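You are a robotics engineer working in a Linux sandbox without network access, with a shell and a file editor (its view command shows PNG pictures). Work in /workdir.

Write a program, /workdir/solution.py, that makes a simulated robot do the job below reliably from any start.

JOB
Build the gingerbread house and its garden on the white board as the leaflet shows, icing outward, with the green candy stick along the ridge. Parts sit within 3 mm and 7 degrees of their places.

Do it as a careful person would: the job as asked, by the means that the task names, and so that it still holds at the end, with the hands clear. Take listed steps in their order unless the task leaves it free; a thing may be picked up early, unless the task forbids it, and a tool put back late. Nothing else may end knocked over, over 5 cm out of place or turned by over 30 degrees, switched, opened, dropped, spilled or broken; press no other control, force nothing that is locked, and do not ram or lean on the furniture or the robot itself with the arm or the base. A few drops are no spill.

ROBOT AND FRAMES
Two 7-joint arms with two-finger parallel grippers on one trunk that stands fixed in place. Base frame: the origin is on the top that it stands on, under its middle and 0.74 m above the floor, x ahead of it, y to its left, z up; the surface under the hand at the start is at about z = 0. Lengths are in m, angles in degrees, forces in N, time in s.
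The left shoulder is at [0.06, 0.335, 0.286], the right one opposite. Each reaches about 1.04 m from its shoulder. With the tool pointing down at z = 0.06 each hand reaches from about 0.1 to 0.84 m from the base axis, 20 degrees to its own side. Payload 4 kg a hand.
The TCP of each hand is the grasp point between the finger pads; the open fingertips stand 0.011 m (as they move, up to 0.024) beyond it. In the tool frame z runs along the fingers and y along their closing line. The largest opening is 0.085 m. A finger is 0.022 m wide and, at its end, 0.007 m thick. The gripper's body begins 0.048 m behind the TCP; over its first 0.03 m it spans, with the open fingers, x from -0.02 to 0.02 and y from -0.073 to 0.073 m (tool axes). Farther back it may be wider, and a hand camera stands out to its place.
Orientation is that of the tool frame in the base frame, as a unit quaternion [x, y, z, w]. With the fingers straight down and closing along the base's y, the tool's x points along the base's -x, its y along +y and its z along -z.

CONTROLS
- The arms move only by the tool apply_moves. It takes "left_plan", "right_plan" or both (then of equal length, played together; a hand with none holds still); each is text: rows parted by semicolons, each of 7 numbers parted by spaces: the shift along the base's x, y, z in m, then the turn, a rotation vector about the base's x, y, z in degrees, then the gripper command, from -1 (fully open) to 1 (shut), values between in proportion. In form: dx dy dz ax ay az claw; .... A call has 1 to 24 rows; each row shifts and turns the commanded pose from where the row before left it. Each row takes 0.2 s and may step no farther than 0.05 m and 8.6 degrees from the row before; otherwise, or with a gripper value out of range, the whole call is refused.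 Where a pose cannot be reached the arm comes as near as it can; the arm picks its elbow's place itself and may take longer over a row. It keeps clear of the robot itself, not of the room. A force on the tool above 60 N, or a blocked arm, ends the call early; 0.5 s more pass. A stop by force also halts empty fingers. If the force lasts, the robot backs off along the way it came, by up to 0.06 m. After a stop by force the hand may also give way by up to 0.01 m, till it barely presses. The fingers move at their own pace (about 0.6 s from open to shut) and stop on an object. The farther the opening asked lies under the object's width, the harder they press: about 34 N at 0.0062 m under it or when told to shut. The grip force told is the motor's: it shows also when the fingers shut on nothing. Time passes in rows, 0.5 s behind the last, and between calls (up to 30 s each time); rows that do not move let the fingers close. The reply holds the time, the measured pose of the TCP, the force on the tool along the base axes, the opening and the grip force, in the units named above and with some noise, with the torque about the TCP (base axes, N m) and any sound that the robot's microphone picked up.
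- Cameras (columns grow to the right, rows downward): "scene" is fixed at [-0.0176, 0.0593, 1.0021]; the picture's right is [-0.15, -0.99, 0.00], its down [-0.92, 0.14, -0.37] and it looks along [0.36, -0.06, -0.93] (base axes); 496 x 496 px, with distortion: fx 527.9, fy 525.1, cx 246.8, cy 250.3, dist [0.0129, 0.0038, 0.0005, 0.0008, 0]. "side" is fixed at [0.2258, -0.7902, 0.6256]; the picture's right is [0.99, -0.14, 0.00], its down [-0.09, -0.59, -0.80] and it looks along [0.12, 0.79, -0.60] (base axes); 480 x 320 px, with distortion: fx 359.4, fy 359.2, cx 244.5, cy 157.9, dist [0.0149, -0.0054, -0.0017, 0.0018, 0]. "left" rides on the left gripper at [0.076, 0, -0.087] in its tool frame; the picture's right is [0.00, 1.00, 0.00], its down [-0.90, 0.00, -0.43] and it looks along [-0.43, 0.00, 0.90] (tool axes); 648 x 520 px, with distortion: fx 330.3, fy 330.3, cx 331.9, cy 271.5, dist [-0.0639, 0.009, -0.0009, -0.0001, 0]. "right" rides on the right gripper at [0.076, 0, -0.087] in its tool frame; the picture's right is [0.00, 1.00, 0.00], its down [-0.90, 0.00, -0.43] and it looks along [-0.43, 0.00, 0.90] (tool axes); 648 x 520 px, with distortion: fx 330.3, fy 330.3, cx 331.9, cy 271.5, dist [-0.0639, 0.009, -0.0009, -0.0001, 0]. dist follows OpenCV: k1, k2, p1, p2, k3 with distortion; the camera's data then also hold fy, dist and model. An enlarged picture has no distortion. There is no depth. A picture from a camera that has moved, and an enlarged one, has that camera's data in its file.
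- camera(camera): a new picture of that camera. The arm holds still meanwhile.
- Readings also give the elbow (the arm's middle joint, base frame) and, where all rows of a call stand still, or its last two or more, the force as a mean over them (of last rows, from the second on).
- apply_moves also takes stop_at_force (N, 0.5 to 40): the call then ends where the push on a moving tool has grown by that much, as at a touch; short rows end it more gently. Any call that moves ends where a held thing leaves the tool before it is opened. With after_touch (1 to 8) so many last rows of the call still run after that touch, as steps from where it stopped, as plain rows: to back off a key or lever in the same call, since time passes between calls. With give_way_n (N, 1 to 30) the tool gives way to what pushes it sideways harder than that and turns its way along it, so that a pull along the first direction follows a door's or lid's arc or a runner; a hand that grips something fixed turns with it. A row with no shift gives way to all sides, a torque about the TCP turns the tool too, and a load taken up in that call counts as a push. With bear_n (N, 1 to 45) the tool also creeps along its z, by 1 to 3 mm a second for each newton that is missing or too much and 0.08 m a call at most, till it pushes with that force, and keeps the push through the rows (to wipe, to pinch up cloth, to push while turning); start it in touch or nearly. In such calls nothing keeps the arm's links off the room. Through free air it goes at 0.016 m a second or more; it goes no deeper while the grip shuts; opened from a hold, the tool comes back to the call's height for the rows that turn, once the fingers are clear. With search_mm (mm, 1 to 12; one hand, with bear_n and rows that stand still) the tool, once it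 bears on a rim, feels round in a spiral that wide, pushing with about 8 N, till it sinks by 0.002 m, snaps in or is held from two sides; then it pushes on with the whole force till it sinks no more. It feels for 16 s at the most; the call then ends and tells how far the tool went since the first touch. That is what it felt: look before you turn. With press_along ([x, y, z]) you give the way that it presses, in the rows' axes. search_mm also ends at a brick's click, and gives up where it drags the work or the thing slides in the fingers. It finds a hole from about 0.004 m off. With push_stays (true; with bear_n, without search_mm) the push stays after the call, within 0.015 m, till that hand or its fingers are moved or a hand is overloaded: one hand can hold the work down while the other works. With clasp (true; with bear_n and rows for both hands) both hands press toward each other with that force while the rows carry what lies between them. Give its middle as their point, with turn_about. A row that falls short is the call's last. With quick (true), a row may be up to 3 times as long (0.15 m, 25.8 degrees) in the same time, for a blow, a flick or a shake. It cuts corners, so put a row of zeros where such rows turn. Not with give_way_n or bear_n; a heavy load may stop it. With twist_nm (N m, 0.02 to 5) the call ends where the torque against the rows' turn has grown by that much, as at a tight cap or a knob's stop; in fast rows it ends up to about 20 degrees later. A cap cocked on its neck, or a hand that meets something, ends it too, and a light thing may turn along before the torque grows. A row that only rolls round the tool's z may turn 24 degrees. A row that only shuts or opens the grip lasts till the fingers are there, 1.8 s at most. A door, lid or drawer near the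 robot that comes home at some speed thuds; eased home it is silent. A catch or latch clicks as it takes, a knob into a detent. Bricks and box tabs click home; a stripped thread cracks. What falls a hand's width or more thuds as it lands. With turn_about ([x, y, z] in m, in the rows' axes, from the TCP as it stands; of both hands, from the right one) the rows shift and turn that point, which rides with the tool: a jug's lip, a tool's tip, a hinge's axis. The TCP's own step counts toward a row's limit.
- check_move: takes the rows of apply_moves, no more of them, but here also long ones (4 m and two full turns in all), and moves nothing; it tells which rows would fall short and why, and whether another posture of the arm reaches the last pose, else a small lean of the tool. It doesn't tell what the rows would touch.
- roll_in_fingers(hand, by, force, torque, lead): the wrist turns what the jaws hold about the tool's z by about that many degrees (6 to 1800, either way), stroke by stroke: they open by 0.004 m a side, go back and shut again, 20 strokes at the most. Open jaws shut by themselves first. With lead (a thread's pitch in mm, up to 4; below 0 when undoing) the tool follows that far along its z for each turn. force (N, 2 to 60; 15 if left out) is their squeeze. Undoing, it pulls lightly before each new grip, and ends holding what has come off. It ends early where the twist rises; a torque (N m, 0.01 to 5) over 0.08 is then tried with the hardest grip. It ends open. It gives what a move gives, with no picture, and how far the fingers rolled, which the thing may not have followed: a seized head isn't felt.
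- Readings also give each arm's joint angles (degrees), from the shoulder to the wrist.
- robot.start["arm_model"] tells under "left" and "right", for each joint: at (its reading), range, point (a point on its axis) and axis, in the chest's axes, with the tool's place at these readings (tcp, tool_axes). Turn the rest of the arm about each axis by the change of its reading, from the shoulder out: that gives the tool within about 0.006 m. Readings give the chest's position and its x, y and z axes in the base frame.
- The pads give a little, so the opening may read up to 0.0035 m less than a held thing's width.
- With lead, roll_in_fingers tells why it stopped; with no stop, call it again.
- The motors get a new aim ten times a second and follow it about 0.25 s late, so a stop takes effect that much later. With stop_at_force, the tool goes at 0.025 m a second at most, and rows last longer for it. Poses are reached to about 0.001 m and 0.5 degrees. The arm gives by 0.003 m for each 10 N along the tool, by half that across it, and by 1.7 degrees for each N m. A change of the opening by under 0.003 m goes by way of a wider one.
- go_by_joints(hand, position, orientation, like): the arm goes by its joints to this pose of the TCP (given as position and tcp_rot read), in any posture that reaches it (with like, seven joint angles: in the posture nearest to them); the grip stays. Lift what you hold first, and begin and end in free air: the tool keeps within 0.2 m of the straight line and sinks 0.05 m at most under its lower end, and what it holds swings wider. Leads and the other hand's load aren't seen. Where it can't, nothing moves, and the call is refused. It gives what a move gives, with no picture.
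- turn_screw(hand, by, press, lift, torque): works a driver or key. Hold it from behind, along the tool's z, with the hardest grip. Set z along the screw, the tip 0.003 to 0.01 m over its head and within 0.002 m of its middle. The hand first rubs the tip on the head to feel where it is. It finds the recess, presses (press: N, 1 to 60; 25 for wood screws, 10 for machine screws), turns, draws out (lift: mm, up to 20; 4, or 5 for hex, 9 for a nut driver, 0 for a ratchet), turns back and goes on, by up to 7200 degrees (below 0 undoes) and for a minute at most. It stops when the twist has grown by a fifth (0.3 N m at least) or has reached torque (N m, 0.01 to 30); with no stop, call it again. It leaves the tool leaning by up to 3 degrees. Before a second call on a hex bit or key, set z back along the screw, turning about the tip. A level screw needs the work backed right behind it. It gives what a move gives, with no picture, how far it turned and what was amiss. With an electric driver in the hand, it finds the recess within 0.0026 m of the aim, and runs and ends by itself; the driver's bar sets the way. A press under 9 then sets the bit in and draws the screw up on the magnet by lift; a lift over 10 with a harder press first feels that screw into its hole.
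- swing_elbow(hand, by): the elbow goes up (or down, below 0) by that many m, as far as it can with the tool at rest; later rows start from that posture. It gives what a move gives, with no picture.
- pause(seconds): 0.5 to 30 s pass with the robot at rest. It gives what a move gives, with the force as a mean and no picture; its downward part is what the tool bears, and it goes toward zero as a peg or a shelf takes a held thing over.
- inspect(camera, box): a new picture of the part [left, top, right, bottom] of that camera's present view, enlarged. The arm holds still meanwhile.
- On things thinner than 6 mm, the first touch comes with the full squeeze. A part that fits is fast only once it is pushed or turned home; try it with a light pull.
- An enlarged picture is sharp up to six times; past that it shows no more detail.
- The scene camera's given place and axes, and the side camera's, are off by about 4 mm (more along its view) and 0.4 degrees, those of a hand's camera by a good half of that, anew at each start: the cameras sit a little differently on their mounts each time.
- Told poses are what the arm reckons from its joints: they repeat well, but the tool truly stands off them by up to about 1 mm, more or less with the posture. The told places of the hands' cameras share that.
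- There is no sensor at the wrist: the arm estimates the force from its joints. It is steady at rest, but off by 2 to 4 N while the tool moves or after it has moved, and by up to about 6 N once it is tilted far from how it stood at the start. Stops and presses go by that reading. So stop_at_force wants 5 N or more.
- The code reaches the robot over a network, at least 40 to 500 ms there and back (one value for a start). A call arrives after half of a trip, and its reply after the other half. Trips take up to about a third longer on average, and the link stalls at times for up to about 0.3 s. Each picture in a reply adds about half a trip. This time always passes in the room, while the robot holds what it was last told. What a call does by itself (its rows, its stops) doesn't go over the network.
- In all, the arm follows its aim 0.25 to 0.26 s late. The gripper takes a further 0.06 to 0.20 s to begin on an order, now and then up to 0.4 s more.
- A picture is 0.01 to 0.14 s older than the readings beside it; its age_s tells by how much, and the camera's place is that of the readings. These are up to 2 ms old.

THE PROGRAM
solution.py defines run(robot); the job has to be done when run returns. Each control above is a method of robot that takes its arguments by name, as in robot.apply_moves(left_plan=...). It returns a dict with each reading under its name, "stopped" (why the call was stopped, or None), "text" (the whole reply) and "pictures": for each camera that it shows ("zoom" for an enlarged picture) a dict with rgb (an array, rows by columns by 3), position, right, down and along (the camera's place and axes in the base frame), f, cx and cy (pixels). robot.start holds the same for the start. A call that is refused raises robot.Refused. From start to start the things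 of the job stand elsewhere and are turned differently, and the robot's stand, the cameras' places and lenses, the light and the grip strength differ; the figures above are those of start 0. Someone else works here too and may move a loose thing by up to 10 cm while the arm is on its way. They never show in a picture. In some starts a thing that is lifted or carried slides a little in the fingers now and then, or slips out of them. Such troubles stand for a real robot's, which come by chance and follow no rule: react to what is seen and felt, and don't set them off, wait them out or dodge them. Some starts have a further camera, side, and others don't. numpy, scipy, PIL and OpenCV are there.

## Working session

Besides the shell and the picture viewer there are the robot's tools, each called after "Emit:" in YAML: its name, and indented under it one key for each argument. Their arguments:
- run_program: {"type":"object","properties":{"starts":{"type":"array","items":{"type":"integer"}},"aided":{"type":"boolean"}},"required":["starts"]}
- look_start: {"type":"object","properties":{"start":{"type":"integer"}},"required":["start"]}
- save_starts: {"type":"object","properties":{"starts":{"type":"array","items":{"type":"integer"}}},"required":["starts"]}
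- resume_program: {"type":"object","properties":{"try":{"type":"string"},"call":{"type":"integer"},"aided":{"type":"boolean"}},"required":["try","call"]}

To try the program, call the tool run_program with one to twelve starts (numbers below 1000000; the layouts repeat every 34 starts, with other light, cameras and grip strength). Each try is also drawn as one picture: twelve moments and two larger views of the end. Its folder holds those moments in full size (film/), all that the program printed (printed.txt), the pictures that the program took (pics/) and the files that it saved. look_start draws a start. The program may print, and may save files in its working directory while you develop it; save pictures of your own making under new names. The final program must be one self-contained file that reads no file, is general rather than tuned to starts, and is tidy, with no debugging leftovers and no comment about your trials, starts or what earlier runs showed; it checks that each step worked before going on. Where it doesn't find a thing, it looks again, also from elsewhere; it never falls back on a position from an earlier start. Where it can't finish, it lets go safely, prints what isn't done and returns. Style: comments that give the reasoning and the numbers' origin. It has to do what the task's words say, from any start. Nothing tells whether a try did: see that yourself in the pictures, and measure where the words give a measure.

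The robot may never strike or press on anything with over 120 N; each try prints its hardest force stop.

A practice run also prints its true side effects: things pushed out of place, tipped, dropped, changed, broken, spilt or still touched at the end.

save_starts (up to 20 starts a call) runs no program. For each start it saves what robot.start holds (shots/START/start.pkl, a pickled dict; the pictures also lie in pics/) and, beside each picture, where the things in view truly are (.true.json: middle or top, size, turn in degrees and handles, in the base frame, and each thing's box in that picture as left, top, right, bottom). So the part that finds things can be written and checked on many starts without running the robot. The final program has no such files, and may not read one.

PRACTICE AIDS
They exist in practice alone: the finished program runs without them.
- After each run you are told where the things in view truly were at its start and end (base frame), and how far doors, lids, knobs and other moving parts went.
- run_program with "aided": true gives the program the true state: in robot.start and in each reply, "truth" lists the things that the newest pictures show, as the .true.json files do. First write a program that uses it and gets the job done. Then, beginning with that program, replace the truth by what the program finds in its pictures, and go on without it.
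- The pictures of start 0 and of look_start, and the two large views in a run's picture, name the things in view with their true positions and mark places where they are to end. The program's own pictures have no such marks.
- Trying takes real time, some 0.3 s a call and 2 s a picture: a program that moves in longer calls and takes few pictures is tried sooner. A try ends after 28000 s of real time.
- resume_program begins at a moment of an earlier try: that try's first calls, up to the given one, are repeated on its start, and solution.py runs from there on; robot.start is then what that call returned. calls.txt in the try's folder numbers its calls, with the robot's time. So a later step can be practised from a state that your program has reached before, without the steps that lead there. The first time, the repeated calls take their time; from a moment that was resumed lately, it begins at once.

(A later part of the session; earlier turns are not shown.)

Emit:
run_program:
  starts: [100,102,103,104,105,106,209,213,219,220,223,245]

```text
start 100: the program ran to its end; ended at 255 s after 178 calls; force stops 0; side effects: none; picture: runs/027_start100/film.png
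truly, at the start (base frame, m): slotted house board middle [0.4, 0.14, 0.01], turned -12.0 degrees; gingerbread side wall middle [0.154, 0.392, 0.047], turned -92.0 degrees; gingerbread door gable middle [0.246, 0.389, 0.064], turned -92.0 degrees; gingerbread roof middle [0.338, 0.386, 0.056], turned -92.0 degrees; gingerbread fence middle [0.154, -0.131, 0.034], turned -88.0 degrees; candy cane middle [0.187, -0.205, 0.044], turned 2.0 degrees; gingerbread side wall middle [0.2, 0.39, 0.047], turned -92.0 degrees; gingerbread window gable middle [0.292, 0.387, 0.064], turned -92.0 degrees; gingerbread roof middle [0.384, 0.384, 0.056], turned -92.0 degrees; gingerbread fence middle [0.2, -0.13, 0.034], turned -88.0 degrees; candy cane middle [0.247, -0.203, 0.044], turned 2.0 degrees; gingerbread door piece middle [0.108, -0.132, 0.04], turned -88.0 degrees; tabbed tree half middle [0.246, -0.128, 0.048], turned -88.0 degrees; pointed tree half middle [0.292, -0.127, 0.051], turned -88.0 degrees; lollipop middle [0.155, 0.091, 0.008], turned -86.0 degrees; candy stick middle [0.295, -0.202, 0.069], turned 2.0 degrees
truly, at the end (base frame, m): slotted house board middle [0.4, 0.14, 0.01], turned -12.0 degrees; gingerbread side wall middle [0.154, 0.392, 0.047], turned -92.0 degrees; gingerbread door gable middle [0.246, 0.388, 0.064], turned -92.0 degrees; gingerbread roof middle [0.338, 0.386, 0.056], turned -92.0 degrees; gingerbread fence middle [0.153, -0.131, 0.034], turned -88.0 degrees; candy cane middle [0.187, -0.205, 0.044], turned 2.0 degrees; gingerbread side wall middle [0.2, 0.39, 0.047], turned -92.0 degrees; gingerbread window gable middle [0.292, 0.388, 0.064], turned -92.0 degrees; gingerbread roof middle [0.384, 0.384, 0.056], turned -92.0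 degrees; gingerbread fence middle [0.199, -0.13, 0.034], turned -88.0 degrees; candy cane middle [0.247, -0.203, 0.044], turned 2.0 degrees; gingerbread door piece middle [0.107, -0.132, 0.04], turned -88.0 degrees; tabbed tree half middle [0.245, -0.128, 0.048], turned -88.0 degrees; pointed tree half middle [0.291, -0.127, 0.051], turned -88.0 degrees; lollipop middle [0.155, 0.091, 0.008], turned -86.0 degrees; candy stick middle [0.295, -0.202, 0.069], turned 2.0 degrees
178 not done: left wall, right wall, window gable, door gable, door, tabbed tree half, pointed tree half, left roof, right roof, candy stick, left fence, right fence, left cane, right cane, lollipop

start 102: the program ran to its end; ended at 276 s after 174 calls; force stops 0; side effects: none; picture: runs/027_start102/film.png
truly, at the start (base frame, m): slotted house board middle [0.398, 0.039, 0.01], turned 89.0 degrees; gingerbread side wall middle [0.268, 0.268, 0.047], turned -89.0 degrees; gingerbread door gable middle [0.36, 0.269, 0.064], turned -89.0 degrees; gingerbread roof middle [0.452, 0.27, 0.056], turned -89.0 degrees; gingerbread fence middle [0.244, -0.178, 0.034], turned -99.0 degrees; candy cane middle [0.263, -0.257, 0.044], turned -9.0 degrees; gingerbread side wall middle [0.314, 0.268, 0.047], turned -89.0 degrees; gingerbread window gable middle [0.406, 0.27, 0.064], turned -89.0 degrees; gingerbread roof middle [0.498, 0.271, 0.056], turned -89.0 degrees; gingerbread fence middle [0.289, -0.185, 0.034], turned -99.0 degrees; candy cane middle [0.322, -0.266, 0.044], turned -9.0 degrees; gingerbread door piece middle [0.198, -0.171, 0.04], turned -99.0 degrees; tabbed tree half middle [0.335, -0.192, 0.048], turned -99.0 degrees; pointed tree half middle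 [0.38, -0.199, 0.051], turned -99.0 degrees; lollipop middle [0.347, -0.374, 0.008], turned -66.0 degrees; candy stick middle [0.369, -0.274, 0.069], turned -9.0 degrees
truly, at the end (base frame, m): slotted house board middle [0.398, 0.039, 0.01], turned 89.0 degrees; gingerbread side wall middle [0.267, 0.268, 0.047], turned -89.0 degrees; gingerbread door gable middle [0.36, 0.269, 0.064], turned -89.0 degrees; gingerbread roof middle [0.452, 0.27, 0.056], turned -89.0 degrees; gingerbread fence middle [0.243, -0.178, 0.034], turned -99.0 degrees; candy cane middle [0.263, -0.257, 0.044], turned -9.0 degrees; gingerbread side wall middle [0.314, 0.268, 0.047], turned -89.0 degrees; gingerbread window gable middle [0.406, 0.27, 0.064], turned -89.0 degrees; gingerbread roof middle [0.498, 0.271, 0.056], turned -89.0 degrees; gingerbread fence middle [0.289, -0.185, 0.034], turned -99.0 degrees; candy cane middle [0.322, -0.266, 0.044], turned -9.0 degrees; gingerbread door piece middle [0.197, -0.171, 0.04], turned -99.0 degrees; tabbed tree half middle [0.334, -0.192, 0.048], turned -99.0 degrees; pointed tree half middle [0.38, -0.199, 0.051], turned -99.0 degrees; lollipop middle [0.347, -0.374, 0.008], turned -66.0 degrees; candy stick middle [0.369, -0.274, 0.069], turned -9.0 degrees
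174 not done: left wall, right wall, window gable, door gable, door, tabbed tree half, pointed tree half, left roof, right roof, candy stick, left fence, right fence, left cane, right cane, lollipop

start 103: the program ran to its end; ended at 272 s after 187 calls; force stops 0; side effects: none; picture: runs/027_start103/film.png
truly, at the start (base frame, m): slotted house board middle [0.216, -0.02, 0.01], turned 105.0 degrees; gingerbread side wall middle [0.228, 0.229, 0.047], turned -91.0 degrees; gingerbread door gable middle [0.32, 0.228, 0.064], turned -91.0 degrees; gingerbread roof middle [0.412, 0.227, 0.056], turned -91.0 degrees; gingerbread fence middle [0.245, -0.324, 0.034], turned -93.0 degrees; candy cane middle [0.273, -0.4, 0.044], turned -3.0 degrees; gingerbread side wall middle [0.274, 0.229, 0.047], turned -91.0 degrees; gingerbread window gable middle [0.366, 0.228, 0.064], turned -91.0 degrees; gingerbread roof middle [0.458, 0.227, 0.056], turned -91.0 degrees; gingerbread fence middle [0.291, -0.326, 0.034], turned -93.0 degrees; candy cane middle [0.332, -0.404, 0.044], turned -3.0 degrees; gingerbread door piece middle [0.199, -0.321, 0.04], turned -93.0 degrees; tabbed tree half middle [0.337, -0.329, 0.048], turned -93.0 degrees; pointed tree half middle [0.383, -0.332, 0.051], turned -93.0 degrees; lollipop middle [0.427, -0.103, 0.008], turned -52.0 degrees; candy stick middle [0.38, -0.407, 0.069], turned -3.0 degrees
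truly, at the end (base frame, m): slotted house board middle [0.216, -0.02, 0.01], turned 105.0 degrees; gingerbread side wall middle [0.229, 0.23, 0.047], turned -91.0 degrees; gingerbread door gable middle [0.32, 0.229, 0.064], turned -91.0 degrees; gingerbread roof middle [0.412, 0.227, 0.056], turned -91.0 degrees; gingerbread fence middle [0.245, -0.324, 0.034], turned -93.0 degrees; candy cane middle [0.272, -0.4, 0.044], turned -3.0 degrees; gingerbread side wall middle [0.274, 0.229, 0.047], turned -91.0 degrees; gingerbread window gable middle [0.366, 0.228, 0.064], turned -91.0 degrees; gingerbread roof middle [0.458, 0.227, 0.056], turned -91.0 degrees; gingerbread fence middle [0.291, -0.326, 0.034], turned -93.0 degrees; candy cane middle [0.332, -0.404, 0.044], turned -3.0 degrees; gingerbread door piece middle [0.199, -0.321, 0.04], turned -93.0 degrees; tabbed tree half middle [0.337, -0.328, 0.048], turned -93.0 degrees; pointed tree half middle [0.383, -0.333, 0.051], turned -93.0 degrees; lollipop middle [0.427, -0.103, 0.008], turned -52.0 degrees; candy stick middle [0.38, -0.406, 0.069], turned -3.0 degrees
187 not done: left wall, right wall, window gable, door gable, door, tabbed tree half, pointed tree half, left roof, right roof, candy stick, left fence, right fence, left cane, right cane, lollipop

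start 104: the program ran to its end; ended at 305 s after 184 calls; force stops 0; side effects: none; picture: runs/027_start104/film.png
truly, at the start (base frame, m): slotted house board middle [0.287, 0.049, 0.01], turned 117.0 degrees; gingerbread side wall middle [0.192, 0.409, 0.047], turned -114.0 degrees; gingerbread door gable middle [0.275, 0.371, 0.064], turned -114.0 degrees; gingerbread roof middle [0.359, 0.333, 0.056], turned -114.0 degrees; gingerbread fence middle [0.241, -0.185, 0.034], turned -90.0 degrees; candy cane middle [0.272, -0.26, 0.044], turned 0.0 degrees; gingerbread side wall middle [0.233, 0.39, 0.047], turned -114.0 degrees; gingerbread window gable middle [0.317, 0.352, 0.064], turned -114.0 degrees; gingerbread roof middle [0.401, 0.314, 0.056], turned -114.0 degrees; gingerbread fence middle [0.287, -0.185, 0.034], turned -90.0 degrees; candy cane middle [0.332, -0.26, 0.044], turned 0.0 degrees; gingerbread door piece middle [0.195, -0.185, 0.04], turned -90.0 degrees; tabbed tree half middle [0.333, -0.185, 0.048], turned -90.0 degrees; pointed tree half middle [0.379, -0.185, 0.051], turned -90.0 degrees; lollipop middle [0.326, -0.35, 0.008], turned 145.0 degrees; candy stick middle [0.38, -0.26, 0.069], turned 0.0 degrees
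truly, at the end (base frame, m): slotted house board middle [0.287, 0.049, 0.01], turned 117.0 degrees; gingerbread side wall middle [0.192, 0.409, 0.047], turned -114.0 degrees; gingerbread door gable middle [0.275, 0.371, 0.064], turned -115.0 degrees; gingerbread roof middle [0.359, 0.333, 0.056], turned -114.0 degrees; gingerbread fence middle [0.24, -0.185, 0.034], turned -90.0 degrees; candy cane middle [0.272, -0.26, 0.044], turned 0.0 degrees; gingerbread side wall middle [0.233, 0.39, 0.047], turned -114.0 degrees; gingerbread window gable middle [0.318, 0.352, 0.064], turned -115.0 degrees; gingerbread roof middle [0.401, 0.314, 0.056], turned -114.0 degrees; gingerbread fence middle [0.287, -0.185, 0.034], turned -90.0 degrees; candy cane middle [0.332, -0.26, 0.044], turned 0.0 degrees; gingerbread door piece middle [0.195, -0.185, 0.04], turned -90.0 degrees; tabbed tree half middle [0.333, -0.185, 0.048], turned -90.0 degrees; pointed tree half middle [0.379, -0.185, 0.051], turned -90.0 degrees; lollipop middle [0.326, -0.35, 0.008], turned 145.0 degrees; candy stick middle [0.38, -0.26, 0.069], turned 0.0 degrees
184 not done: left wall, right wall, window gable, door gable, door, tabbed tree half, pointed tree half, left roof, right roof, candy stick, left fence, right fence, left cane, right cane, lollipop

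start 105: the program ran to its end; ended at 291 s after 176 calls; force stops 0; side effects: none; picture: runs/027_start105/film.png
truly, at the start (base frame, m): slotted house board middle [0.35, 0.149, 0.01], turned -16.0 degrees; gingerbread side wall middle [0.26, 0.397, 0.047], turned -92.0 degrees; gingerbread door gable middle [0.352, 0.393, 0.064], turned -92.0 degrees; gingerbread roof middle [0.444, 0.39, 0.056], turned -92.0 degrees; gingerbread fence middle [0.209, -0.118, 0.034], turned -100.0 degrees; candy cane middle [0.227, -0.197, 0.044], turned -10.0 degrees; gingerbread side wall middle [0.306, 0.395, 0.047], turned -92.0 degrees; gingerbread window gable middle [0.398, 0.391, 0.064], turned -92.0 degrees; gingerbread roof middle [0.49, 0.388, 0.056], turned -92.0 degrees; gingerbread fence middle [0.254, -0.126, 0.034], turned -100.0 degrees; candy cane middle [0.286, -0.207, 0.044], turned -10.0 degrees; gingerbread door piece middle [0.163, -0.11, 0.04], turned -100.0 degrees; tabbed tree half middle [0.299, -0.134, 0.048], turned -100.0 degrees; pointed tree half middle [0.345, -0.141, 0.051], turned -100.0 degrees; lollipop middle [0.072, 0.131, 0.008], turned 62.0 degrees; candy stick middle [0.333, -0.215, 0.069], turned -10.0 degrees
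truly, at the end (base frame, m): slotted house board middle [0.35, 0.149, 0.01], turned -16.0 degrees; gingerbread side wall middle [0.261, 0.397, 0.047], turned -92.0 degrees; gingerbread door gable middle [0.352, 0.394, 0.064], turned -92.0 degrees; gingerbread roof middle [0.444, 0.39, 0.056], turned -92.0 degrees; gingerbread fence middle [0.209, -0.118, 0.034], turned -100.0 degrees; candy cane middle [0.227, -0.197, 0.044], turned -10.0 degrees; gingerbread side wall middle [0.306, 0.395, 0.047], turned -92.0 degrees; gingerbread window gable middle [0.398, 0.391, 0.064], turned -92.0 degrees; gingerbread roof middle [0.49, 0.388, 0.056], turned -92.0 degrees; gingerbread fence middle [0.254, -0.126, 0.034], turned -100.0 degrees; candy cane middle [0.286, -0.207, 0.044], turned -10.0 degrees; gingerbread door piece middle [0.164, -0.11, 0.04], turned -100.0 degrees; tabbed tree half middle [0.3, -0.134, 0.048], turned -100.0 degrees; pointed tree half middle [0.345, -0.141, 0.051], turned -100.0 degrees; lollipop middle [0.072, 0.131, 0.008], turned 62.0 degrees; candy stick middle [0.333, -0.216, 0.069], turned -10.0 degrees
176 not done: left wall, right wall, window gable, door gable, door, tabbed tree half, pointed tree half, left roof, right roof, candy stick, left fence, right fence, left cane, right cane, lollipop

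start 106: the program ran to its end; ended at 253 s after 161 calls; force stops 0; side effects: none; picture: runs/027_start106/film.png
truly, at the start (base frame, m): slotted house board middle [0.37, -0.134, 0.01], turned -100.0 degrees; gingerbread side wall middle [0.146, 0.135, 0.047], turned -83.0 degrees; gingerbread door gable middle [0.237, 0.146, 0.064], turned -83.0 degrees; gingerbread roof middle [0.328, 0.158, 0.056], turned -83.0 degrees; gingerbread fence middle [0.2, -0.369, 0.034], turned -85.0 degrees; candy cane middle [0.238, -0.44, 0.044], turned 6.0 degrees; gingerbread side wall middle [0.191, 0.141, 0.047], turned -83.0 degrees; gingerbread window gable middle [0.283, 0.152, 0.064], turned -83.0 degrees; gingerbread roof middle [0.374, 0.163, 0.056], turned -83.0 degrees; gingerbread fence middle [0.245, -0.364, 0.034], turned -85.0 degrees; candy cane middle [0.298, -0.435, 0.044], turned 6.0 degrees; gingerbread door piece middle [0.154, -0.373, 0.04], turned -85.0 degrees; tabbed tree half middle [0.291, -0.36, 0.048], turned -85.0 degrees; pointed tree half middle [0.337, -0.356, 0.051], turned -85.0 degrees; lollipop middle [0.157, -0.208, 0.008], turned -130.0 degrees; candy stick middle [0.345, -0.43, 0.069], turned 5.0 degrees
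truly, at the end (base frame, m): slotted house board middle [0.37, -0.134, 0.01], turned -100.0 degrees; gingerbread side wall middle [0.146, 0.136, 0.047], turned -83.0 degrees; gingerbread door gable middle [0.236, 0.146, 0.064], turned -83.0 degrees; gingerbread roof middle [0.328, 0.158, 0.056], turned -83.0 degrees; gingerbread fence middle [0.199, -0.369, 0.034], turned -84.0 degrees; candy cane middle [0.238, -0.441, 0.044], turned 6.0 degrees; gingerbread side wall middle [0.191, 0.141, 0.047], turned -83.0 degrees; gingerbread window gable middle [0.283, 0.152, 0.064], turned -83.0 degrees; gingerbread roof middle [0.374, 0.163, 0.056], turned -83.0 degrees; gingerbread fence middle [0.245, -0.365, 0.034], turned -84.0 degrees; candy cane middle [0.298, -0.435, 0.044], turned 5.0 degrees; gingerbread door piece middle [0.154, -0.373, 0.04], turned -84.0 degrees; tabbed tree half middle [0.29, -0.361, 0.048], turned -85.0 degrees; pointed tree half middle [0.336, -0.356, 0.051], turned -84.0 degrees; lollipop middle [0.157, -0.208, 0.008], turned -130.0 degrees; candy stick middle [0.345, -0.43, 0.069], turned 6.0 degrees
161 not done: left wall, right wall, window gable, door gable, door, tabbed tree half, pointed tree half, left roof, right roof, candy stick, left fence, right fence, left cane, right cane, lollipop

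start 209: the program ran to its end; ended at 249 s after 153 calls; force stops 0; side effects: none; picture: runs/027_start209/film.png
truly, at the start (base frame, m): slotted house board middle [0.363, -0.102, 0.01], turned -80.0 degrees; gingerbread side wall middle [0.175, 0.15, 0.047], turned -83.0 degrees; gingerbread door gable middle [0.266, 0.161, 0.064], turned -83.0 degrees; gingerbread roof middle [0.358, 0.172, 0.056], turned -83.0 degrees; gingerbread fence middle [0.3, -0.348, 0.034], turned -89.0 degrees; candy cane middle [0.332, -0.423, 0.044], turned 1.0 degrees; gingerbread side wall middle [0.221, 0.156, 0.047], turned -83.0 degrees; gingerbread window gable middle [0.312, 0.167, 0.064], turned -83.0 degrees; gingerbread roof middle [0.403, 0.178, 0.056], turned -83.0 degrees; gingerbread fence middle [0.346, -0.347, 0.034], turned -89.0 degrees; candy cane middle [0.392, -0.422, 0.044], turned 1.0 degrees; gingerbread door piece middle [0.254, -0.349, 0.04], turned -89.0 degrees; tabbed tree half middle [0.392, -0.347, 0.048], turned -89.0 degrees; pointed tree half middle [0.437, -0.346, 0.051], turned -89.0 degrees; lollipop middle [0.085, -0.426, 0.008], turned 126.0 degrees; candy stick middle [0.44, -0.421, 0.069], turned 1.0 degrees
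truly, at the end (base frame, m): slotted house board middle [0.363, -0.102, 0.01], turned -80.0 degrees; gingerbread side wall middle [0.174, 0.15, 0.047], turned -83.0 degrees; gingerbread door gable middle [0.266, 0.162, 0.064], turned -83.0 degrees; gingerbread roof middle [0.358, 0.172, 0.056], turned -83.0 degrees; gingerbread fence middle [0.3, -0.349, 0.034], turned -89.0 degrees; candy cane middle [0.332, -0.423, 0.044], turned 1.0 degrees; gingerbread side wall middle [0.221, 0.156, 0.047], turned -83.0 degrees; gingerbread window gable middle [0.312, 0.167, 0.064], turned -83.0 degrees; gingerbread roof middle [0.403, 0.178, 0.056], turned -83.0 degrees; gingerbread fence middle [0.345, -0.348, 0.034], turned -89.0 degrees; candy cane middle [0.392, -0.422, 0.044], turned 1.0 degrees; gingerbread door piece middle [0.253, -0.349, 0.04], turned -89.0 degrees; tabbed tree half middle [0.391, -0.347, 0.048], turned -89.0 degrees; pointed tree half middle [0.437, -0.346, 0.051], turned -89.0 degrees; lollipop middle [0.085, -0.426, 0.008], turned 126.0 degrees; candy stick middle [0.44, -0.421, 0.069], turned 1.0 degrees
153 not done: left wall, right wall, window gable, door gable, door, tabbed tree half, pointed tree half, left roof, right roof, candy stick, left fence, right fence, left cane, right cane, lollipop

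start 213: the program ran to its end; ended at 312 s after 187 calls; force stops 0; side effects: none; picture: runs/027_start213/film.png
truly, at the start (base frame, m): slotted house board middle [0.357, 0.096, 0.01], turned -94.0 degrees; gingerbread side wall middle [0.188, 0.393, 0.047], turned -82.0 degrees; gingerbread door gable middle [0.279, 0.407, 0.064], turned -82.0 degrees; gingerbread roof middle [0.37, 0.42, 0.056], turned -82.0 degrees; gingerbread fence middle [0.181, -0.161, 0.034], turned -87.0 degrees; candy cane middle [0.215, -0.235, 0.044], turned 3.0 degrees; gingerbread side wall middle [0.233, 0.4, 0.047], turned -82.0 degrees; gingerbread window gable middle [0.324, 0.414, 0.064], turned -82.0 degrees; gingerbread roof middle [0.415, 0.427, 0.056], turned -82.0 degrees; gingerbread fence middle [0.227, -0.159, 0.034], turned -87.0 degrees; candy cane middle [0.275, -0.232, 0.044], turned 3.0 degrees; gingerbread door piece middle [0.135, -0.163, 0.04], turned -87.0 degrees; tabbed tree half middle [0.273, -0.157, 0.048], turned -87.0 degrees; pointed tree half middle [0.319, -0.155, 0.051], turned -87.0 degrees; lollipop middle [0.136, 0.015, 0.008], turned 6.0 degrees; candy stick middle [0.323, -0.23, 0.069], turned 3.0 degrees
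truly, at the end (base frame, m): slotted house board middle [0.357, 0.096, 0.01], turned -94.0 degrees; gingerbread side wall middle [0.188, 0.393, 0.047], turned -82.0 degrees; gingerbread door gable middle [0.279, 0.407, 0.064], turned -82.0 degrees; gingerbread roof middle [0.37, 0.42, 0.056], turned -82.0 degrees; gingerbread fence middle [0.181, -0.161, 0.034], turned -88.0 degrees; candy cane middle [0.215, -0.235, 0.044], turned 3.0 degrees; gingerbread side wall middle [0.233, 0.4, 0.047], turned -82.0 degrees; gingerbread window gable middle [0.324, 0.414, 0.064], turned -81.0 degrees; gingerbread roof middle [0.415, 0.427, 0.056], turned -82.0 degrees; gingerbread fence middle [0.226, -0.159, 0.034], turned -87.0 degrees; candy cane middle [0.275, -0.232, 0.044], turned 3.0 degrees; gingerbread door piece middle [0.134, -0.163, 0.04], turned -88.0 degrees; tabbed tree half middle [0.272, -0.157, 0.048], turned -87.0 degrees; pointed tree half middle [0.318, -0.155, 0.051], turned -87.0 degrees; lollipop middle [0.136, 0.015, 0.008], turned 6.0 degrees; candy stick middle [0.323, -0.23, 0.069], turned 3.0 degrees
187 not done: left wall, right wall, window gable, door gable, door, tabbed tree half, pointed tree half, left roof, right roof, candy stick, left fence, right fence, left cane, right cane, lollipop

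start 219: the program ran to its end; ended at 281 s after 191 calls; force stops 0; side effects: none; picture: runs/027_start219/film.png
truly, at the start (base frame, m): slotted house board middle [0.289, 0.004, 0.01], turned -54.0 degrees; gingerbread side wall middle [0.203, 0.266, 0.047], turned -85.0 degrees; gingerbread door gable middle [0.295, 0.273, 0.064], turned -85.0 degrees; gingerbread roof middle [0.386, 0.281, 0.056], turned -85.0 degrees; gingerbread fence middle [0.27, -0.266, 0.034], turned -79.0 degrees; candy cane middle [0.315, -0.333, 0.044], turned 11.0 degrees; gingerbread side wall middle [0.249, 0.269, 0.047], turned -85.0 degrees; gingerbread window gable middle [0.341, 0.277, 0.064], turned -85.0 degrees; gingerbread roof middle [0.432, 0.284, 0.056], turned -85.0 degrees; gingerbread fence middle [0.315, -0.257, 0.034], turned -79.0 degrees; candy cane middle [0.374, -0.322, 0.044], turned 11.0 degrees; gingerbread door piece middle [0.224, -0.275, 0.04], turned -79.0 degrees; tabbed tree half middle [0.36, -0.248, 0.048], turned -79.0 degrees; pointed tree half middle [0.405, -0.239, 0.051], turned -79.0 degrees; lollipop middle [0.09, -0.229, 0.008], turned 135.0 degrees; candy stick middle [0.42, -0.313, 0.069], turned 11.0 degrees
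truly, at the end (base frame, m): slotted house board middle [0.289, 0.004, 0.01], turned -54.0 degrees; gingerbread side wall middle [0.203, 0.266, 0.047], turned -85.0 degrees; gingerbread door gable middle [0.295, 0.274, 0.064], turned -85.0 degrees; gingerbread roof middle [0.386, 0.281, 0.056], turned -85.0 degrees; gingerbread fence middle [0.27, -0.266, 0.034], turned -79.0 degrees; candy cane middle [0.315, -0.333, 0.044], turned 11.0 degrees; gingerbread side wall middle [0.249, 0.269, 0.047], turned -85.0 degrees; gingerbread window gable middle [0.34, 0.277, 0.064], turned -85.0 degrees; gingerbread roof middle [0.432, 0.284, 0.056], turned -85.0 degrees; gingerbread fence middle [0.315, -0.257, 0.034], turned -79.0 degrees; candy cane middle [0.374, -0.322, 0.044], turned 11.0 degrees; gingerbread door piece middle [0.224, -0.275, 0.04], turned -79.0 degrees; tabbed tree half middle [0.36, -0.249, 0.048], turned -79.0 degrees; pointed tree half middle [0.405, -0.239, 0.051], turned -79.0 degrees; lollipop middle [0.09, -0.229, 0.008], turned 135.0 degrees; candy stick middle [0.42, -0.313, 0.069], turned 11.0 degrees
191 not done: left wall, right wall, window gable, door gable, door, tabbed tree half, pointed tree half, left roof, right roof, candy stick, left fence, right fence, left cane, right cane, lollipop

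start 220: the program ran to its end; ended at 374 s after 216 calls; force stops 0; side effects: none; picture: runs/027_start220/film.png
truly, at the start (base frame, m): slotted house board middle [0.263, -0.116, 0.01], turned 180.0 degrees; gingerbread side wall middle [0.422, -0.367, 0.047], turned 84.0 degrees; gingerbread door gable middle [0.33, -0.357, 0.064], turned 84.0 degrees; gingerbread roof middle [0.239, -0.347, 0.056], turned 84.0 degrees; gingerbread fence middle [0.226, 0.136, 0.034], turned 90.0 degrees; candy cane middle [0.195, 0.21, 0.044], turned -180.0 degrees; gingerbread side wall middle [0.376, -0.362, 0.047], turned 84.0 degrees; gingerbread window gable middle [0.284, -0.352, 0.064], turned 84.0 degrees; gingerbread roof middle [0.193, -0.342, 0.056], turned 84.0 degrees; gingerbread fence middle [0.18, 0.135, 0.034], turned 90.0 degrees; candy cane middle [0.135, 0.21, 0.044], turned -180.0 degrees; gingerbread door piece middle [0.272, 0.136, 0.04], turned 90.0 degrees; tabbed tree half middle [0.134, 0.135, 0.048], turned 90.0 degrees; pointed tree half middle [0.088, 0.135, 0.051], turned 90.0 degrees; lollipop middle [0.109, 0.04, 0.009], turned 105.0 degrees; candy stick middle [0.087, 0.21, 0.069], turned -180.0 degrees
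truly, at the end (base frame, m): slotted house board middle [0.263, -0.116, 0.01], turned 180.0 degrees; gingerbread side wall middle [0.422, -0.367, 0.047], turned 84.0 degrees; gingerbread door gable middle [0.329, -0.357, 0.064], turned 84.0 degrees; gingerbread roof middle [0.239, -0.347, 0.056], turned 84.0 degrees; gingerbread fence middle [0.226, 0.136, 0.034], turned 90.0 degrees; candy cane middle [0.195, 0.21, 0.044], turned -180.0 degrees; gingerbread side wall middle [0.376, -0.362, 0.047], turned 84.0 degrees; gingerbread window gable middle [0.284, -0.351, 0.064], turned 84.0 degrees; gingerbread roof middle [0.193, -0.342, 0.056], turned 84.0 degrees; gingerbread fence middle [0.18, 0.135, 0.034], turned 90.0 degrees; candy cane middle [0.135, 0.21, 0.044], turned -180.0 degrees; gingerbread door piece middle [0.272, 0.136, 0.04], turned 90.0 degrees; tabbed tree half middle [0.134, 0.136, 0.048], turned 90.0 degrees; pointed tree half middle [0.088, 0.136, 0.051], turned 90.0 degrees; lollipop middle [0.109, 0.04, 0.009], turned 105.0 degrees; candy stick middle [0.087, 0.21, 0.069], turned -180.0 degrees
216 not done: left wall, right wall, window gable, door gable, door, tabbed tree half, pointed tree half, left roof, right roof, candy stick, left fence, right fence, left cane, right cane, lollipop

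start 223: the program ran to its end; ended at 263 s after 176 calls; force stops 0; side effects: none; picture: runs/027_start223/film.png
truly, at the start (base frame, m): slotted house board middle [0.371, -0.112, 0.01], turned -77.0 degrees; gingerbread side wall middle [0.244, 0.224, 0.047], turned -111.0 degrees; gingerbread door gable middle [0.33, 0.19, 0.064], turned -111.0 degrees; gingerbread roof middle [0.416, 0.156, 0.056], turned -111.0 degrees; gingerbread fence middle [0.241, -0.335, 0.034], turned -90.0 degrees; candy cane middle [0.273, -0.41, 0.044], turned 0.0 degrees; gingerbread side wall middle [0.287, 0.207, 0.047], turned -111.0 degrees; gingerbread window gable middle [0.373, 0.173, 0.064], turned -111.0 degrees; gingerbread roof middle [0.458, 0.139, 0.056], turned -111.0 degrees; gingerbread fence middle [0.287, -0.335, 0.034], turned -90.0 degrees; candy cane middle [0.333, -0.41, 0.044], turned 0.0 degrees; gingerbread door piece middle [0.195, -0.335, 0.04], turned -90.0 degrees; tabbed tree half middle [0.333, -0.335, 0.048], turned -90.0 degrees; pointed tree half middle [0.379, -0.335, 0.051], turned -90.0 degrees; lollipop middle [0.366, -0.492, 0.008], turned -97.0 degrees; candy stick middle [0.38, -0.41, 0.069], turned 0.0 degrees
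truly, at the end (base frame, m): slotted house board middle [0.371, -0.112, 0.01], turned -77.0 degrees; gingerbread side wall middle [0.244, 0.224, 0.047], turned -111.0 degrees; gingerbread door gable middle [0.33, 0.19, 0.064], turned -112.0 degrees; gingerbread roof middle [0.416, 0.156, 0.056], turned -111.0 degrees; gingerbread fence middle [0.241, -0.335, 0.034], turned -90.0 degrees; candy cane middle [0.273, -0.41, 0.044], turned 0.0 degrees; gingerbread side wall middle [0.287, 0.207, 0.047], turned -111.0 degrees; gingerbread window gable middle [0.373, 0.173, 0.064], turned -111.0 degrees; gingerbread roof middle [0.458, 0.139, 0.056], turned -111.0 degrees; gingerbread fence middle [0.287, -0.335, 0.034], turned -90.0 degrees; candy cane middle [0.333, -0.41, 0.044], turned 0.0 degrees; gingerbread door piece middle [0.195, -0.335, 0.04], turned -90.0 degrees; tabbed tree half middle [0.333, -0.335, 0.048], turned -90.0 degrees; pointed tree half middle [0.379, -0.335, 0.051], turned -90.0 degrees; lollipop middle [0.366, -0.492, 0.008], turned -97.0 degrees; candy stick middle [0.38, -0.41, 0.069], turned 0.0 degrees
176 not done: left wall, right wall, window gable, door gable, door, tabbed tree half, pointed tree half, left roof, right roof, candy stick, left fence, right fence, left cane, right cane, lollipop

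start 245: the program ran to its end; ended at 343 s after 202 calls; force stops 0; side effects: none; picture: runs/027_start245/film.png
truly, at the start (base frame, m): slotted house board middle [0.438, -0.01, 0.01], turned 0.0 degrees; gingerbread side wall middle [0.176, -0.124, 0.047], turned -5.0 degrees; gingerbread door gable middle [0.184, -0.032, 0.064], turned -5.0 degrees; gingerbread roof middle [0.192, 0.06, 0.056], turned -5.0 degrees; gingerbread fence middle [0.741, -0.153, 0.034], turned 26.0 degrees; candy cane middle [0.795, -0.093, 0.044], turned 116.0 degrees; gingerbread side wall middle [0.18, -0.078, 0.047], turned -5.0 degrees; gingerbread window gable middle [0.188, 0.014, 0.064], turned -5.0 degrees; gingerbread roof middle [0.196, 0.105, 0.056], turned -5.0 degrees; gingerbread fence middle [0.721, -0.112, 0.034], turned 26.0 degrees; candy cane middle [0.769, -0.039, 0.044], turned 116.0 degrees; gingerbread door piece middle [0.761, -0.195, 0.04], turned 26.0 degrees; tabbed tree half middle [0.701, -0.07, 0.048], turned 26.0 degrees; pointed tree half middle [0.682, -0.029, 0.051], turned 26.0 degrees; lollipop middle [0.488, -0.202, 0.008], turned -64.0 degrees; candy stick middle [0.749, 0.004, 0.069], turned 116.0 degrees
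truly, at the end (base frame, m): slotted house board middle [0.438, -0.01, 0.01], turned 0.0 degrees; gingerbread side wall middle [0.176, -0.124, 0.047], turned -6.0 degrees; gingerbread door gable middle [0.184, -0.032, 0.064], turned -5.0 degrees; gingerbread roof middle [0.192, 0.06, 0.056], turned -5.0 degrees; gingerbread fence middle [0.741, -0.153, 0.034], turned 26.0 degrees; candy cane middle [0.795, -0.093, 0.044], turned 116.0 degrees; gingerbread side wall middle [0.18, -0.078, 0.047], turned -5.0 degrees; gingerbread window gable middle [0.188, 0.014, 0.064], turned -5.0 degrees; gingerbread roof middle [0.197, 0.105, 0.056], turned -5.0 degrees; gingerbread fence middle [0.721, -0.112, 0.034], turned 26.0 degrees; candy cane middle [0.769, -0.039, 0.044], turned 116.0 degrees; gingerbread door piece middle [0.761, -0.195, 0.04], turned 26.0 degrees; tabbed tree half middle [0.701, -0.07, 0.048], turned 26.0 degrees; pointed tree half middle [0.682, -0.029, 0.051], turned 26.0 degrees; lollipop middle [0.488, -0.202, 0.008], turned -64.0 degrees; candy stick middle [0.749, 0.004, 0.069], turned 116.0 degrees
202 not done: left wall, right wall, window gable, door gable, door, tabbed tree half, pointed tree half, left roof, right roof, candy stick, left fence, right fence, left cane, right cane, lollipop
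```

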